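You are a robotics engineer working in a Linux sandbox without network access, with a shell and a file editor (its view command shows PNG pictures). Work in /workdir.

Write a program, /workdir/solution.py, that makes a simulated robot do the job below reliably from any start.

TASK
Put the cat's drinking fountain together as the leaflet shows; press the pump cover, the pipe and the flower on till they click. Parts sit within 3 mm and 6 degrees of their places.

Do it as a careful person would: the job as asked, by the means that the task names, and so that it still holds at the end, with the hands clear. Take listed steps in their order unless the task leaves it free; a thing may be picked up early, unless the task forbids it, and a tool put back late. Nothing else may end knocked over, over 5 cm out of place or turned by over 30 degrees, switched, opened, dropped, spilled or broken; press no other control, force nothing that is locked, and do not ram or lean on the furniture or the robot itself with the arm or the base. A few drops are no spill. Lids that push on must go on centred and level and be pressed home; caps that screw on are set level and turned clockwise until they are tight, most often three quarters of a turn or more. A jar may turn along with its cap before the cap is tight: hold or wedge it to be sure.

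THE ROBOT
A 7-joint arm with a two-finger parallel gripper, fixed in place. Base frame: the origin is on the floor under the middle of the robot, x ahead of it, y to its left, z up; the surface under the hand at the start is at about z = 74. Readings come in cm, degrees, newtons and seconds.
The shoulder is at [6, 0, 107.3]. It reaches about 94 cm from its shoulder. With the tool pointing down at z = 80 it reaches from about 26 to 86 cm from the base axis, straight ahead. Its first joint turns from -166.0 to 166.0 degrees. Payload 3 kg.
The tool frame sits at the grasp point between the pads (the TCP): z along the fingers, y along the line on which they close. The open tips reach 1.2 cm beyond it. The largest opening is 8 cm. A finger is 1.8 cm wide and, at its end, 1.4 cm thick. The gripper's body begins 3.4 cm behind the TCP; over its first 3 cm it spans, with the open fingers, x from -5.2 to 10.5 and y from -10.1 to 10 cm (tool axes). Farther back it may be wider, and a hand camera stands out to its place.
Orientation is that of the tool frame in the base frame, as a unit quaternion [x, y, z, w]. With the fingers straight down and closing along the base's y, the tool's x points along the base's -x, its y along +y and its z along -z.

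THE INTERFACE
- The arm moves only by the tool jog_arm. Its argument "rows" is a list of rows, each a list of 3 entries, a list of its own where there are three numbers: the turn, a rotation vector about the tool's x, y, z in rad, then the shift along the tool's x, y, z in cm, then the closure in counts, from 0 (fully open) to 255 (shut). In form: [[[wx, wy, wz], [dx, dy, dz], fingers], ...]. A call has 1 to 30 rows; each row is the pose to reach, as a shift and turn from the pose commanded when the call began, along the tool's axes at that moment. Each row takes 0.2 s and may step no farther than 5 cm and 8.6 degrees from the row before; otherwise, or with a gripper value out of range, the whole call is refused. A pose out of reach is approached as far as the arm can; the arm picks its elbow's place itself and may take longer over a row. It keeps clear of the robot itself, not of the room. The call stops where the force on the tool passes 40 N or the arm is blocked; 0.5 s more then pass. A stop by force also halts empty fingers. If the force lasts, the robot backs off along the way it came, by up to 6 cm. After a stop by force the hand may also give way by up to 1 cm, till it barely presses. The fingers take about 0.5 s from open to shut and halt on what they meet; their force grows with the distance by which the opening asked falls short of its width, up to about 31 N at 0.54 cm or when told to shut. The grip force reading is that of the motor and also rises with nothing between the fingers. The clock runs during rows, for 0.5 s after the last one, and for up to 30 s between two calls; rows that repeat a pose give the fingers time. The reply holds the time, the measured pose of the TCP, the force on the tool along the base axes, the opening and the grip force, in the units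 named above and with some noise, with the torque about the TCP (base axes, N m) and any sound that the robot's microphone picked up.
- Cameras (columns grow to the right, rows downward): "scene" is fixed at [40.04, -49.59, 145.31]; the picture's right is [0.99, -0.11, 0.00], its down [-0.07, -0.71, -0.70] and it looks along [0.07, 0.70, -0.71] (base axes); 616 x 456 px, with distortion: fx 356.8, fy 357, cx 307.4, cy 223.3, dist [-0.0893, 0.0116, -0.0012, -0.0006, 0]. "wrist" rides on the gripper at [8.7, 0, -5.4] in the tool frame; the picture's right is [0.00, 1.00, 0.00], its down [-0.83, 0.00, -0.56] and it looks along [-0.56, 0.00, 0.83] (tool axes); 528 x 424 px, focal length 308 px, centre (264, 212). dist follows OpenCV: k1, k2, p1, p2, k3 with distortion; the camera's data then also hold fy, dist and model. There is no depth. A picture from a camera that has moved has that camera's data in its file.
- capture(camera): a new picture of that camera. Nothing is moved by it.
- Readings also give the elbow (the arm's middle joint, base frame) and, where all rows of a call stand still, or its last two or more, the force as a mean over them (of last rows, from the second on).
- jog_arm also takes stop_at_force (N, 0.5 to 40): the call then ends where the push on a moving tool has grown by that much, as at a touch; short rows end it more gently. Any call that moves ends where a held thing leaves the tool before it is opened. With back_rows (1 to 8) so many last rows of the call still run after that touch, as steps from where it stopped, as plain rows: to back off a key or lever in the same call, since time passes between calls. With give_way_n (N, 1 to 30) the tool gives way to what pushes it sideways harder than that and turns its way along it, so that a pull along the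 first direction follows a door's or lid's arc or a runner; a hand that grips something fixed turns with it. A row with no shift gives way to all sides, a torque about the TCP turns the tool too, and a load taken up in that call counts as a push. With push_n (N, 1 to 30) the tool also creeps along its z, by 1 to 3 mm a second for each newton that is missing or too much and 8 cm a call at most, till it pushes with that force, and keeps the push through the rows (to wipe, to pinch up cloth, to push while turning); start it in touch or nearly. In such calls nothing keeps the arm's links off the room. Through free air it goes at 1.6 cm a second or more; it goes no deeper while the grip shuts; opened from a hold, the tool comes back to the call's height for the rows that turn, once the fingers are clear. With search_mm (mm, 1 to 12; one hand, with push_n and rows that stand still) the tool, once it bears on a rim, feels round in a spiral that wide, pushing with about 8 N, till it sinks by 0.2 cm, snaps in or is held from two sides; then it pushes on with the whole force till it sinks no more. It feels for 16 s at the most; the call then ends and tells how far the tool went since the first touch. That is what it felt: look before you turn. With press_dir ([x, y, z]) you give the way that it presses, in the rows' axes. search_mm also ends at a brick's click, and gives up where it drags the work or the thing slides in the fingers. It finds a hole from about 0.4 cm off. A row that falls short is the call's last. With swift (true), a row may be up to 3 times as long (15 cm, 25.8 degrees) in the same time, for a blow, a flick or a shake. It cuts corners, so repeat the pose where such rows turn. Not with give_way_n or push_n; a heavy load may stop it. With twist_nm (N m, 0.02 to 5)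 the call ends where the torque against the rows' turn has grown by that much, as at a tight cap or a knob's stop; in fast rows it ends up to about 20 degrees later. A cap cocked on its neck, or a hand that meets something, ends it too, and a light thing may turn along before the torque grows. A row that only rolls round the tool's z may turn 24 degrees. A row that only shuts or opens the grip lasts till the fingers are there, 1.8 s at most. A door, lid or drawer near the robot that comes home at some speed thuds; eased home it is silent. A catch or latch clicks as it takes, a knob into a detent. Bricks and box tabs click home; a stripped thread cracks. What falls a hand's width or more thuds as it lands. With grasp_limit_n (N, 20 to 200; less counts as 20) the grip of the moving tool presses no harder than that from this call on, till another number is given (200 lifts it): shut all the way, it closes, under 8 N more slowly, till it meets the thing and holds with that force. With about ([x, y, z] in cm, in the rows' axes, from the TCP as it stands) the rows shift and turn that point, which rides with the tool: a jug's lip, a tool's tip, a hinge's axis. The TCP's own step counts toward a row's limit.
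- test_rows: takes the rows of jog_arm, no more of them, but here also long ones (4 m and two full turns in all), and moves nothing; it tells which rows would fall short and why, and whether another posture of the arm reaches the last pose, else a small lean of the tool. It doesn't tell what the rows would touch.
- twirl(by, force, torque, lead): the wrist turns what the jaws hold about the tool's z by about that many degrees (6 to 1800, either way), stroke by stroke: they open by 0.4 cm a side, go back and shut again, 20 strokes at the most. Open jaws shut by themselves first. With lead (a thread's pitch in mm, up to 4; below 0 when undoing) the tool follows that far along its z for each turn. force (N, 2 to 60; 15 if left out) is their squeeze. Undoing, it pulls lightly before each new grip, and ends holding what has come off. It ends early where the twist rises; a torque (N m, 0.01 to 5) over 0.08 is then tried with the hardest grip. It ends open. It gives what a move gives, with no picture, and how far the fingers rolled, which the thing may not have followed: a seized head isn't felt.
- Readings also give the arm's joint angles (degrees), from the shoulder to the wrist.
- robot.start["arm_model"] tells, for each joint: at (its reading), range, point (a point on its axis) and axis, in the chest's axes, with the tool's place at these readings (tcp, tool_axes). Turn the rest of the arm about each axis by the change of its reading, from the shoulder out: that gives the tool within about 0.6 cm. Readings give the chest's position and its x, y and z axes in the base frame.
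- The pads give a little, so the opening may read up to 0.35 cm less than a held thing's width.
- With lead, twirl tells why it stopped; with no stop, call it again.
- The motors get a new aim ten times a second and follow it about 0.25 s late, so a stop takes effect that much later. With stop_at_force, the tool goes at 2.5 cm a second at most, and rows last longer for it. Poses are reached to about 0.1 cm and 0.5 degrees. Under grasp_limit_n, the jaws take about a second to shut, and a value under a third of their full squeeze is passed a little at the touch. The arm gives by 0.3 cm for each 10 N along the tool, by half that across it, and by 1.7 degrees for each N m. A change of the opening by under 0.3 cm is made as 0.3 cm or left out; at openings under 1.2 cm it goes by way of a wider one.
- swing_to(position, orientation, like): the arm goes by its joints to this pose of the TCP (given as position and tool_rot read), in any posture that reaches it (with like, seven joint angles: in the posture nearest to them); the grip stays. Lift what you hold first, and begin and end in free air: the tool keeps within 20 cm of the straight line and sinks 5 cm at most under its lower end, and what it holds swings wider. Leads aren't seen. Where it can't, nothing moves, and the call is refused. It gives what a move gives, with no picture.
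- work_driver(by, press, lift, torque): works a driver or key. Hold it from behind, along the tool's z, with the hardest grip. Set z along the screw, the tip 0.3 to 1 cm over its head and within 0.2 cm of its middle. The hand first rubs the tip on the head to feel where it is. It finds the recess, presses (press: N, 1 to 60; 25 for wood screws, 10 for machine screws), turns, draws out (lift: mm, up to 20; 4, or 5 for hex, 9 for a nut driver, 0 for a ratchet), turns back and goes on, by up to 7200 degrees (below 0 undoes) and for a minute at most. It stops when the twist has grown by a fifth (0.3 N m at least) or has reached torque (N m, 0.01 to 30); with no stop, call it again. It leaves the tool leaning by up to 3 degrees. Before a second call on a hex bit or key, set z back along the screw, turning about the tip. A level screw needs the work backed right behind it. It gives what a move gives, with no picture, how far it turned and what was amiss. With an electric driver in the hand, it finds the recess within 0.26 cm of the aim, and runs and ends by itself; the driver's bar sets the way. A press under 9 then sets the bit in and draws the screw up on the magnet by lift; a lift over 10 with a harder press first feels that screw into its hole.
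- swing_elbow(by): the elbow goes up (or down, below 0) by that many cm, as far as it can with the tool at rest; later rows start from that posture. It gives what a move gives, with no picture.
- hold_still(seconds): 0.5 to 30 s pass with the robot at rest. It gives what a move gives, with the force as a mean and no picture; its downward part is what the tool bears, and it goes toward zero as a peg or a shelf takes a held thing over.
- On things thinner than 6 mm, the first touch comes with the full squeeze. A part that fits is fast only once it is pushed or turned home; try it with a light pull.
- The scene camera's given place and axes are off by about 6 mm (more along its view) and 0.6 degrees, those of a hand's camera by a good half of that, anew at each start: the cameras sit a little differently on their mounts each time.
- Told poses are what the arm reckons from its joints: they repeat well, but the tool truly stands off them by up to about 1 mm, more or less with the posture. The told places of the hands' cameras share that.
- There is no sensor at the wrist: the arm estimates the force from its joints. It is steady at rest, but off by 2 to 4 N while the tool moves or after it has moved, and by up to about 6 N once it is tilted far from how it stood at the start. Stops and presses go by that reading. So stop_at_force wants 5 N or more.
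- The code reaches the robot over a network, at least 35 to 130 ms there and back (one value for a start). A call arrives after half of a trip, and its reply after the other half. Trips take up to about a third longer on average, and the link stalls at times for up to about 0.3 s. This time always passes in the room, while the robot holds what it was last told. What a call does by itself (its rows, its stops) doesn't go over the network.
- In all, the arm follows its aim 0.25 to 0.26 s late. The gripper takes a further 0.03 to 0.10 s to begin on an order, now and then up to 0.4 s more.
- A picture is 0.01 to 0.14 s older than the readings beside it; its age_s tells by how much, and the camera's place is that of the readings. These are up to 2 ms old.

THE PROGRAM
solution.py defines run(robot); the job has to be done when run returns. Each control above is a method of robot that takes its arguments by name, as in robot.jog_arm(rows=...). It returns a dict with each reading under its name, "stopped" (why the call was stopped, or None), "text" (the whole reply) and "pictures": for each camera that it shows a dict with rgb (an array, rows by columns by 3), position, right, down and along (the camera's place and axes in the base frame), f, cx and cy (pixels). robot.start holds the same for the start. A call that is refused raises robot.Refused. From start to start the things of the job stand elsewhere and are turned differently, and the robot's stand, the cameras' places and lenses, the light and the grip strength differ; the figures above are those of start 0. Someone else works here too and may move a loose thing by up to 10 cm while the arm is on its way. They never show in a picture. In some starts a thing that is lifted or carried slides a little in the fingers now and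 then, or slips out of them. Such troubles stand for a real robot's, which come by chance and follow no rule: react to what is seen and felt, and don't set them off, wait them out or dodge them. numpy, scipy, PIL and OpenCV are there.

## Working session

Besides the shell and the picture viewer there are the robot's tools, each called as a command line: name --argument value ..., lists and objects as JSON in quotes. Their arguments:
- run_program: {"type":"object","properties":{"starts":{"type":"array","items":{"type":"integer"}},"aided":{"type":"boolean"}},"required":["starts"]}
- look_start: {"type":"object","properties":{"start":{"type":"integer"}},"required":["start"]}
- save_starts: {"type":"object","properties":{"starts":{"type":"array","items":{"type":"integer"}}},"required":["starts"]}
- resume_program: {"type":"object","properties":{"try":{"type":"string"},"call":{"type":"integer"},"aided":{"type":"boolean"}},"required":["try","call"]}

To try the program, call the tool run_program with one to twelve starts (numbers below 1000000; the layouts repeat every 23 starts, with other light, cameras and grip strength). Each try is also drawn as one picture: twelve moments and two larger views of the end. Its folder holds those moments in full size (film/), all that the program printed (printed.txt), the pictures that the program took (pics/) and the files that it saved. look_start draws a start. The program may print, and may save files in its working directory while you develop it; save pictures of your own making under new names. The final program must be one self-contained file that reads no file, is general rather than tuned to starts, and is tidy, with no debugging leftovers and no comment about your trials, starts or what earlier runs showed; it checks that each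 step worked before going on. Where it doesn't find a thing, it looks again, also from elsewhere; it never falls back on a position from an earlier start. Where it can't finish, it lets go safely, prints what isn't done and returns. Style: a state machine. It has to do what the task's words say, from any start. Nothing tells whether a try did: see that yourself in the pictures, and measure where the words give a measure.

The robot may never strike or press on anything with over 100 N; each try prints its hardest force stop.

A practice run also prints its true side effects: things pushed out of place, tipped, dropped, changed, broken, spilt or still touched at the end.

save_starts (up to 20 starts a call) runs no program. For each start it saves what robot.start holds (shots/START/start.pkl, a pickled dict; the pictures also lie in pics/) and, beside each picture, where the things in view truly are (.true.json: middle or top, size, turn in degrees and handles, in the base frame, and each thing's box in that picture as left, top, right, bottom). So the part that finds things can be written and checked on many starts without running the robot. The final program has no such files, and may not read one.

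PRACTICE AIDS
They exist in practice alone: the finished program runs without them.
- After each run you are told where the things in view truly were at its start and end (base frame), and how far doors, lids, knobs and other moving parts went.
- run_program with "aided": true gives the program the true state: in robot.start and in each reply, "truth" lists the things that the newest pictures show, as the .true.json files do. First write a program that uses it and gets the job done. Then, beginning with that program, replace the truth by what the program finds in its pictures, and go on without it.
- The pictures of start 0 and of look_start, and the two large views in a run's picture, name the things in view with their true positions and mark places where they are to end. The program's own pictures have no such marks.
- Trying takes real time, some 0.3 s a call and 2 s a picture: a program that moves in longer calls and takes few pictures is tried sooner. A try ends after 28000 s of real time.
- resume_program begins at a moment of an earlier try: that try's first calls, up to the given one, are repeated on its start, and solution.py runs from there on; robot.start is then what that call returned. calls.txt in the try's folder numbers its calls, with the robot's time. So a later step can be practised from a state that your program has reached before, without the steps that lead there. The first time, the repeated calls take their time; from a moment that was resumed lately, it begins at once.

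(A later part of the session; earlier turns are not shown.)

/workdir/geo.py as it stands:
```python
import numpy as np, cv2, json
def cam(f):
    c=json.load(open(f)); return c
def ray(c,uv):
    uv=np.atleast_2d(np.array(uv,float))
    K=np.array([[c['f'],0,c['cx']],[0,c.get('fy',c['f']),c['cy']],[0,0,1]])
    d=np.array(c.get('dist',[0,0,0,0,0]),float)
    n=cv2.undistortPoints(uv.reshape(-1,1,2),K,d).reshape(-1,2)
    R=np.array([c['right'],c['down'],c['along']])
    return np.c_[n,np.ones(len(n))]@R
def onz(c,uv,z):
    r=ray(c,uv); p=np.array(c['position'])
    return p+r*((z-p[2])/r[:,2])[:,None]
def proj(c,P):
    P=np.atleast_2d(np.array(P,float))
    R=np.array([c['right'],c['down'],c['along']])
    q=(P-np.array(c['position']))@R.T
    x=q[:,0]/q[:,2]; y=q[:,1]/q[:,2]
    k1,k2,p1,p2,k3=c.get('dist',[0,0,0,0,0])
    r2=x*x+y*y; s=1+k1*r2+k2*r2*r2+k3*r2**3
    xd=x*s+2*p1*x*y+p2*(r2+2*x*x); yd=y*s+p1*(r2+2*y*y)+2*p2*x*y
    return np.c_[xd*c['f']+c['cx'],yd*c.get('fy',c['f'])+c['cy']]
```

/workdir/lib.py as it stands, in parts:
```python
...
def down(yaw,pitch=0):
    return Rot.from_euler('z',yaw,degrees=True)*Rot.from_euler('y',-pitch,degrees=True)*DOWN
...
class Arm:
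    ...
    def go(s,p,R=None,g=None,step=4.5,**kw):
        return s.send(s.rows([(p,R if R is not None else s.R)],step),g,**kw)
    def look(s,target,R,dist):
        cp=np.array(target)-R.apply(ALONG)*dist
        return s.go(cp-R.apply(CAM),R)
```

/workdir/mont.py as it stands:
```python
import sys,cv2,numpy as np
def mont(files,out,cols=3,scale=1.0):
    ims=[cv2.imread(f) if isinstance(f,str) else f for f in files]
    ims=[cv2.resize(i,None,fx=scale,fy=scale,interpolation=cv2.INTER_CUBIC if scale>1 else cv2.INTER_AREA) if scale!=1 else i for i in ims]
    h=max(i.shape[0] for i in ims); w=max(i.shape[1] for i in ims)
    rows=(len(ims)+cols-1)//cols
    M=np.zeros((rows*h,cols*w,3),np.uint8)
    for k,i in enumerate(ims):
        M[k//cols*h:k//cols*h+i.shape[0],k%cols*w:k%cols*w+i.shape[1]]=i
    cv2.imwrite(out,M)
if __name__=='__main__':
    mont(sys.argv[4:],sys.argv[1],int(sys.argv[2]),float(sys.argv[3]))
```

```bash
cd /workdir; ls -R runs/003_start0; head -c 5000 runs/003_start0/printed.txt; cat runs/003_start0/calls.txt
```

```text
runs/003_start0:
calls.txt
film
film.png
pics
printed.txt
solution.py

runs/003_start0/film:
00_0s.png
01_0s.png
02_5s.png
03_5s.png
04_5s.png
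05_5s.png
06_11s.png
07_11s.png
08_11s.png
09_11s.png
10_13s.png
11_13s.png

runs/003_start0/pics:
000_scene.json
000_scene.png
000_wrist.json
000_wrist.png
002_wrist.json
002_wrist.png
004_wrist.json
004_wrist.png
007_wrist.json
007_wrist.png
009_wrist.json
009_wrist.png
011_wrist.json
011_wrist.png
014_wrist.json
014_wrist.png
016_wrist.json
016_wrist.png
[{'name': 'fountain basin', 'centre': [54.6, 9.2, 77.9], 'size': [17.8, 17.8, 7.8], 'yaw': -100.0, 'tilt': 0, 'foot_top_z': [74.0, 81.8]}, {'name': 'fountain pump', 'centre': [61.3, 59.9, 75.6], 'size': [3.6, 3.6, 3.2], 'yaw': -137.0, 'tilt': 0, 'foot_top_z': [74.0, 77.2]}, {'name': 'pump impeller', 'centre': [72.3, 34.4, 75.6], 'size': [2.1, 2.1, 3.2], 'yaw': 36.0, 'tilt': 0, 'foot_top_z': [74.0, 77.2]}, {'name': 'foam ring', 'centre': [37.7, 50.3, 75.1], 'size': [5.4, 5.4, 2.2], 'yaw': -175.0, 'tilt': 0, 'foot_top_z': [74.0, 76.2]}, {'name': 'filter tray', 'centre': [58.4, -12.9, 75.0], 'size': [16.5, 16.5, 2.0], 'yaw': 91.0, 'tilt': 0, 'foot_top_z': [74.0, 76.0]}, {'name': 'carbon filter', 'centre': [66.4, -28.5, 74.7], 'size': [4.4, 4.4, 1.5], 'yaw': 6.0, 'tilt': 0, 'foot_top_z': [74.0, 75.5]}, {'name': 'carbon filter', 'centre': [79.3, -9.3, 74.7], 'size': [4.4, 4.4, 1.5], 'yaw': 95.0, 'tilt': 0, 'foot_top_z': [74.0, 75.5]}, {'name': 'drinking dish', 'centre': [54.5, 30.5, 75.4], 'size': [17.8, 17.8, 2.8], 'yaw': 84.0, 'tilt': 0, 'foot_top_z': [74.0, 76.8]}, {'name': 'pump cover', 'centre': [71.6, 8.1, 75.5], 'size': [3.6, 3.6, 3.1], 'yaw': 102.0, 'tilt': 0, 'foot_top_z': [74.0, 77.1]}, {'name': 'riser pipe', 'centre': [71.0, 44.4, 77.7], 'size': [1.5, 1.5, 6.2], 'yaw': -87.0, 'tilt': 0, 'foot_top_z': [74.6, 80.8]}, {'name': 'flower spout', 'centre': [45.6, -25.8, 75.2], 'size': [4.8, 4.8, 2.4], 'yaw': 103.0, 'tilt':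 0, 'foot_top_z': [74.0, 76.4]}]
time_s: 3.1
position: [70.32, 16.63, 101.6]
tool_rot: [-0.102, 0.963, 0.025, 0.247]
ft_force: [-0.7, 1.1, 1.8]
torque: [-0.21, -0.15, 0.16]
finger_gap: 7.99
finger_force: 0.1
joint angles: [26.4, 13.7, -11.9, 120.4, 3.4, 17.4, 0.5]
elbow: [20.5, 5.31, 136.1]
joints allow a turn about the tool's z of: [160.0, -250.0]
chest position: [-0.0, 0.0, 107.31]
chest axes: [[1.0, 0.0, 0.0], [0.0, 1.0, 0.0], [0.0, 0.0, 1.0]] dict_keys(['stopped', 'text', 'time_s', 'position', 'tool_rot', 'ft_force', 'torque', 'finger_gap', 'finger_force', 'joint angles', 'elbow', "joints allow a turn about the tool's z of", 'chest position', 'chest axes', 'truth', 'pictures']) dict_keys([])
taken dict_keys(['stopped', 'text', 'taken', 'truth', 'pictures'])
time_s: 5.0
position: [86.93, 8.92, 97.56]
tool_rot: [-0.102, 0.963, 0.026, 0.247]
ft_force: [-0.5, 1.3, 1.4]
torque: [-0.33, -0.07, 0.18]
finger_gap: 7.99
finger_force: 0.0
joint angles: [11.8, 41.7, -7.1, 81.3, 14.2, 29.2, -15.1]
elbow: [32.79, 4.5, 125.41]
joints allow a turn about the tool's z of: [150.0, -220.0]
chest position: [0.01, 0.0, 107.31]
chest axes: [[1.0, -0.0001, 0.0], [0.0001, 1.0, 0.0], [0.0, 0.0, 1.0]]
time_s: 6.2
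position: [84.75, 19.63, 97.49]
tool_rot: [-0.101, 0.963, 0.024, 0.247]
ft_force: [-0.1, -0.1, 3.3]
torque: [-0.08, -0.05, 0.14]
finger_gap: 7.99
finger_force: 0.0
joint angles: [22.5, 41.4, -10.5, 82.6, 9.8, 28.0, -3.1]
elbow: [31.5, 8.91, 125.6]
joints allow a turn about the tool's z of: [140.0, -240.0]
chest position: [0.01, -0.01, 107.31]
chest axes: [[1.0, 0.0, -0.0001], [0.0, 1.0, 0.0001], [0.0001, -0.0001, 1.0]]
time_s: 7.5
position: [82.42, 30.46, 97.57]
tool_rot: [-0.102, 0.963, 0.025, 0.247]
ft_force: [-0.3, 2.1, 1.4]
torque: [-0.36, -0.01, 0.0]
finger_gap: 7.99
finger_force: 0.1
joint angles: [32.4, 44.1, -13.5, 78.3, 5.8, 30.2, 8.7]
elbow: [30.49, 13.2, 124.4]
joints allow a turn about the tool's z of: [130.0, -240.0]
chest position: [-0.0, 0.0, 107.31]
chest axes: [[1.0, 0.0, 0.0], [0.0, 1.0, 0.0], [0.0, 0.0, 1.0]]
time_s: 9.5
position: [82.98, 8.01, 89.53]
tool_rot: [-0.102, 0.963, 0.026, 0.248]
ft_force: [-0.5, 1.3, 2.1]
torque: [-0.16, 0.0, 0.08]
finger_gap: 7.99
finger_force: 0.0
joint angles: [8.9, 41.8, -2.7, 94.0, 14.9, 15.9, -18.0]
elbow: [33.0, 3.81, 125.31]
joints allow a turn about the tool's z of: [160.0, -240.0]
chest position: [-0.0, -0.01, 107.31]
chest axes: [[1.0, -0.0002, 0.0], [0.0002, 1.0, 0.0], [0.0, 0.0, 1.0]]
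time_s: 10.7
position: [80.72, 18.73, 89.6]
tool_rot: [-0.101, 0.963, 0.024, 0.248]
ft_force: [-0.1, 1.1, 2.9]
torque: [-0.23, -0.11, 0.13]
finger_gap: 7.99
finger_force: 0.1
joint angles: [22.5, 41.5, -8.8, 95.3, 11.8, 15.0, -5.2]
elbow: [31.49, 9.21, 125.61]
joints allow a turn about the tool's z of: [150.0, -250.0]
chest position: [-0.0, -0.01, 107.31]
chest axes: [[1.0, 0.0, 0.0], [0.0, 1.0, 0.0], [0.0, 0.0, 1.0]]
time_s: 12.8
position: [78.5, 29.41, 89.52]
tool_rot: [-0.102, 0.963, 0.025, 0.247]
ft_force: [-1.5, 1.4, 1.4]
torque: [-0.2, -0.15, 0.13]
finger_gap: 7.99
finger_force: 0.1
joint angles: [34.8, 44.2, -14.2, 91.6, 8.9, 17.2, 7.1]
elbow: [29.9, 14.2, 124.41]
joints allow a turn about the tool's z of: [140.0, -260.0]
chest position: [-0.0, 0.0, 107.31]
chest axes: [[1.0, 0.0, 0.0], [0.0, 1.0, 0.0], [0.0, 0.0, 1.0]]
1 3.1 s jog_arm
2 3.2 s capture
3 5.0 s jog_arm
4 5.0 s capture
5 6.2 s jog_arm
6 6.3 s capture
7 7.5 s jog_arm
8 7.5 s capture
9 9.5 s jog_arm
10 9.6 s capture
11 10.7 s jog_arm
12 10.8 s capture
13 12.8 s jog_arm
14 12.9 s capture
```

View /workdir/runs/003_start0/film.png

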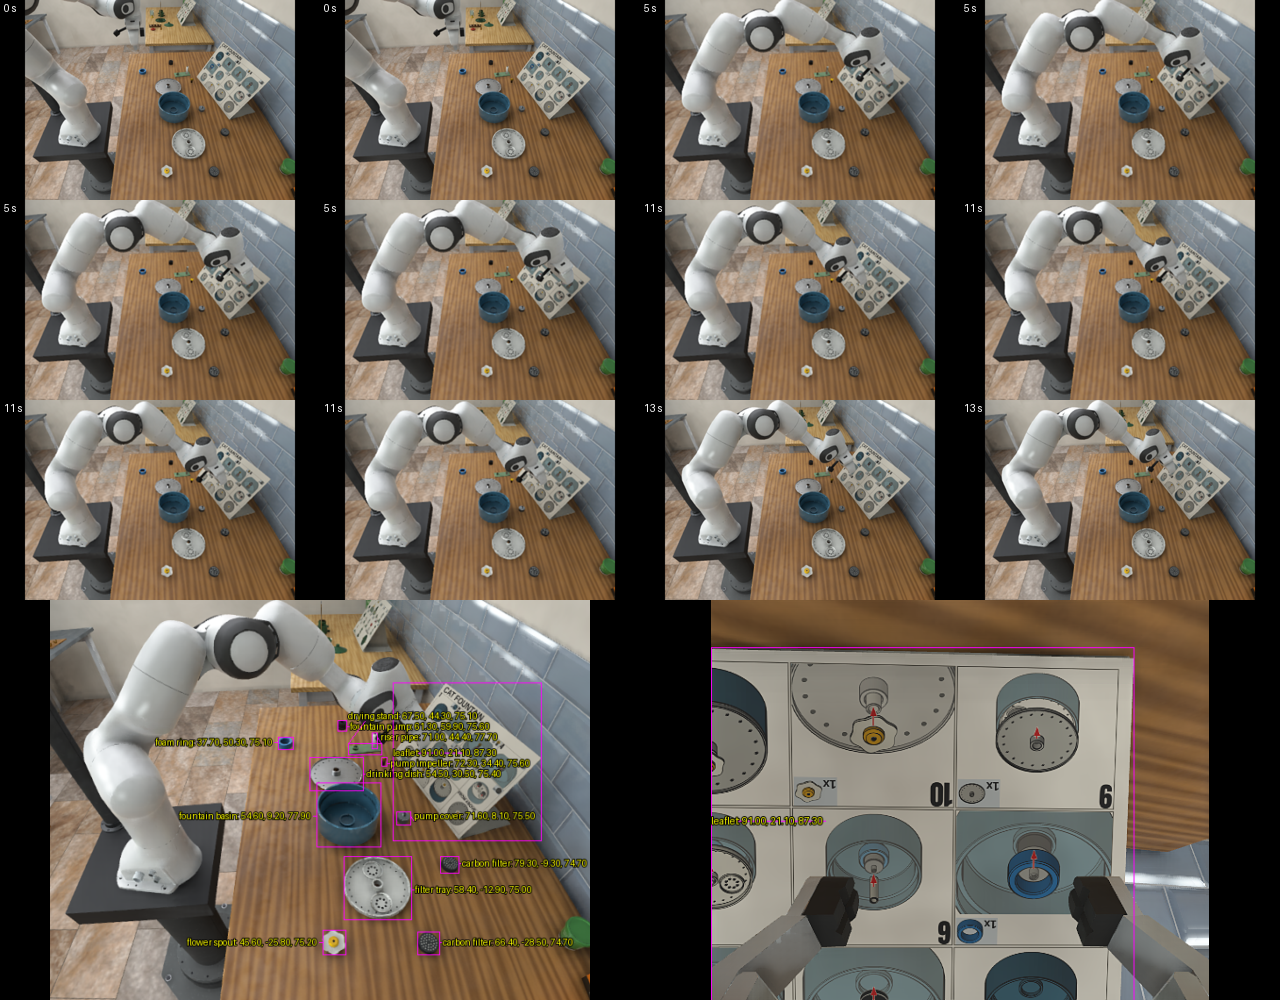

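```bash
cd /workdir; python3 - <<'E'
import cv2
from mont import mont
L=lambda n: cv2.imread(f'runs/003_start0/pics/{n:03d}_wrist.png')[::-1,::-1]
mont([L(9),L(7),L(4),L(2)],'pics/leaf_a.png',2,1.8)
mont([L(16),L(14),L(11)],'pics/leaf_b.png',2,1.8)
E
```

```text
(no output)
```

View /workdir/pics/leaf_a.png

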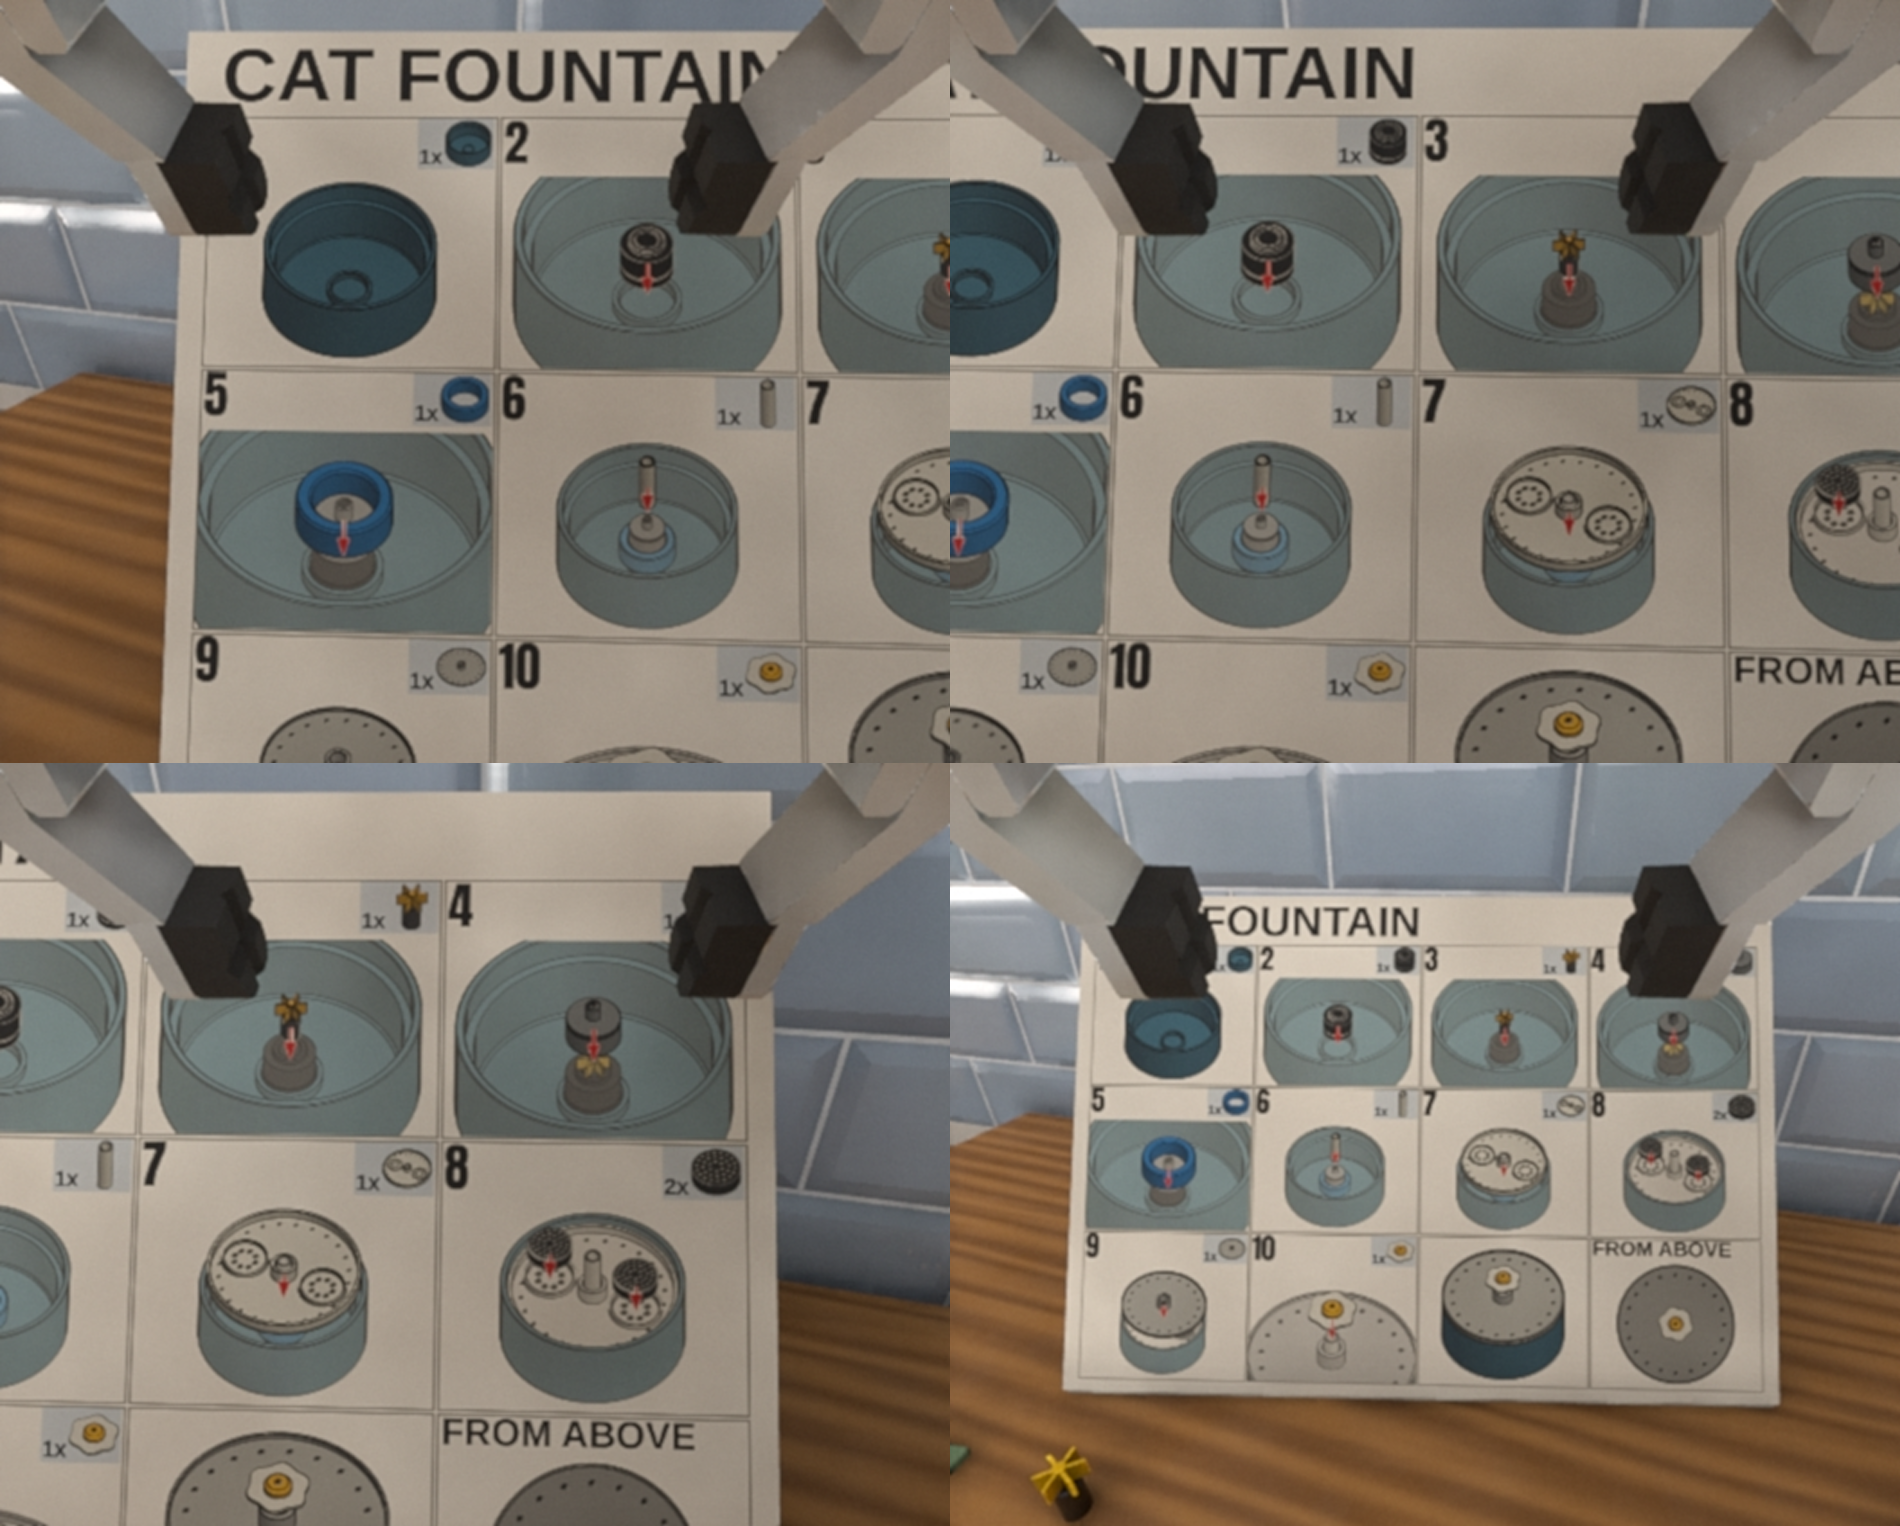

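View /workdir/pics/leaf_b.png

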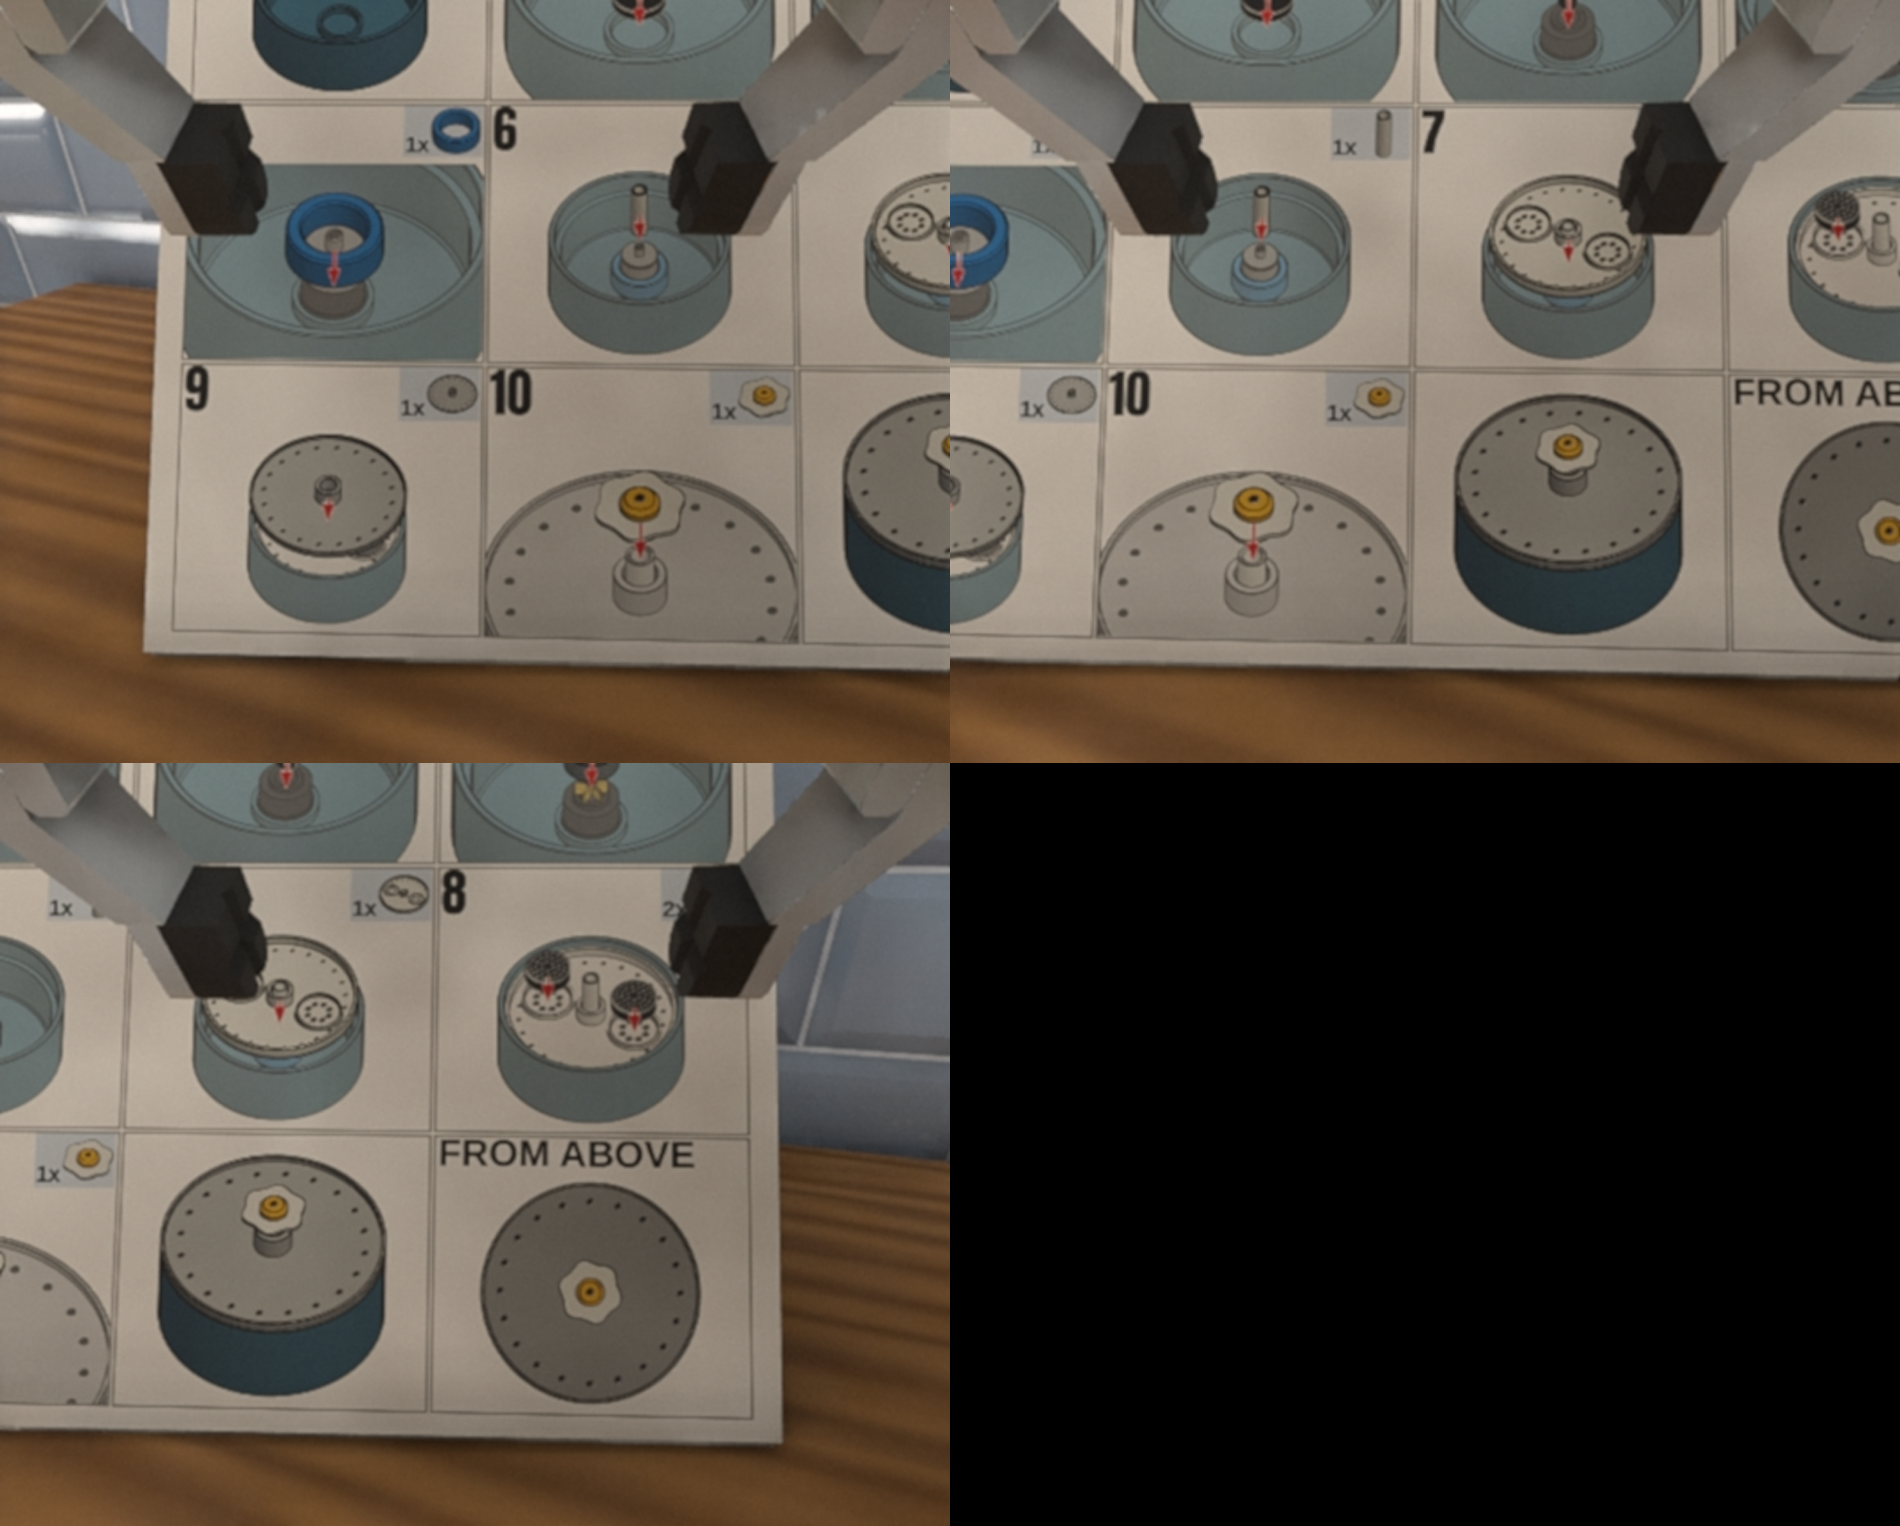

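```bash
cd /workdir; cat > explore2.py <<'E'
import pickle
def run(robot):
    a=Arm(robot)
    T=robot.start['truth']
    out=[]
    for t in sorted(T,key=lambda t:-t['centre'][1]):
        c=np.array(t['centre']); big=t['size'][0]>10
        if t['name']=='carbon filter' and c[0]>75: continue
        yaw=np.degrees(np.arctan2(c[1],c[0]))
        top=t['foot_top_z'][1]
        a.go([a.p[0],a.p[1],max(a.p[2],92)])
        # plain down view
        R=down(yaw)
        a.go([c[0],c[1],92],R)
        if t['name']=='fountain basin':
            a.go([c[0],c[1],86],R)
        else:
            a.go([c[0],c[1],top+2.5+(3 if big else 0)],R)
        p=robot.capture(camera='wrist')['pictures']['wrist']; out.append((t,'down',p,a.last['position'],a.last['tool_rot']))
        a.go([c[0],c[1],92],R)
        R=down(yaw,-30)
        a.look([c[0],c[1],top],R,18 if big else 14 if t['name']!='pump cover' else 17)
        p=robot.capture(camera='wrist')['pictures']['wrist']; out.append((t,'top',p,a.last['position'],a.last['tool_rot']))
        print(t['name'],a.last['position'],a.last['stopped'])
    pickle.dump(out,open('parts.pkl','wb'))
E
cat lib.py explore2.py > solution.py
```

```text
(no output)
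```

run_program --starts '[0]' --aided true

```text
start 0: the program ran to its end; ended at 69 s after 70 calls; force stops 0; side effects: none; picture: runs/004_start0/film.png
truly, at the start (base frame, cm): fountain basin middle [54.6, 9.2, 77.9], turned -100.0 degrees; fountain pump middle [61.3, 59.9, 75.6], turned -137.0 degrees; pump impeller middle [72.3, 34.4, 75.6], turned 36.0 degrees; foam ring middle [37.7, 50.3, 75.1], turned -175.0 degrees; filter tray middle [58.4, -12.9, 75.0], turned 91.0 degrees; carbon filter middle [66.4, -28.5, 74.7], turned 6.0 degrees; carbon filter middle [79.3, -9.3, 74.7], turned 95.0 degrees; drinking dish middle [54.5, 30.5, 75.4], turned 84.0 degrees; pump cover middle [71.6, 8.1, 75.5], turned 102.0 degrees; riser pipe middle [71.0, 44.4, 77.7], turned -87.0 degrees; flower spout middle [45.6, -25.8, 75.2], turned 103.0 degrees
truly, at the end (base frame, cm): fountain basin middle [54.6, 9.2, 77.9], turned -100.0 degrees; fountain pump middle [61.3, 59.9, 75.6], turned -137.0 degrees; pump impeller middle [72.3, 34.4, 75.6], turned 36.0 degrees; foam ring middle [37.7, 50.3, 75.1], turned -175.0 degrees; filter tray middle [58.4, -12.9, 75.0], turned 91.0 degrees; carbon filter middle [66.4, -28.5, 74.7], turned 6.0 degrees; carbon filter middle [79.3, -9.3, 74.7], turned 95.0 degrees; riser pipe middle [71.0, 44.4, 77.7], turned -87.0 degrees; flower spout middle [45.6, -25.8, 75.2], turned 103.0 degrees; hairball paste pot middle [100.3, -33.0, 76.8], turned -106.0 degrees; catnip bites box middle [99.1, -46.4, 81.0], turned -102.0 degrees
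fountain pump [60.85, 59.35, 87.23] None
foam ring [39.89, 53.41, 81.15] None
riser pipe [71.32, 44.68, 91.27] None
pump impeller [73.68, 35.01, 88.03] None
drinking dish [57.55, 32.28, 85.8] None
fountain basin [57.96, 9.92, 90.82] None
pump cover [74.77, 8.46, 85.35] None
filter tray [61.41, -13.62, 85.04] None
flower spout [48.97, -27.71, 81.16] None
carbon filter [69.52, -29.95, 81.41] None
```

```bash
cd /workdir; python3 - <<'E'
import cv2,pickle,numpy as np
from mont import mont
from geo import *
D=pickle.load(open('runs/004_start0/parts.pkl','rb'))
ims=[];big=[]
for t,k,p,pos,q in D:
    im=p['rgb'][:,:,::-1]
    if t['size'][0]>10: big.append(im[::-1,::-1]); continue
    u,v=proj(p,t['centre'])[0]
    c=cv2.getRectSubPix(np.ascontiguousarray(im),(170,170),(u,v))
    ims.append(c[::-1,::-1])
mont(ims,'pics/small.png',4,2.6)
mont(big,'pics/big.png',2,1.5)
E
```

```text
(no output)
```

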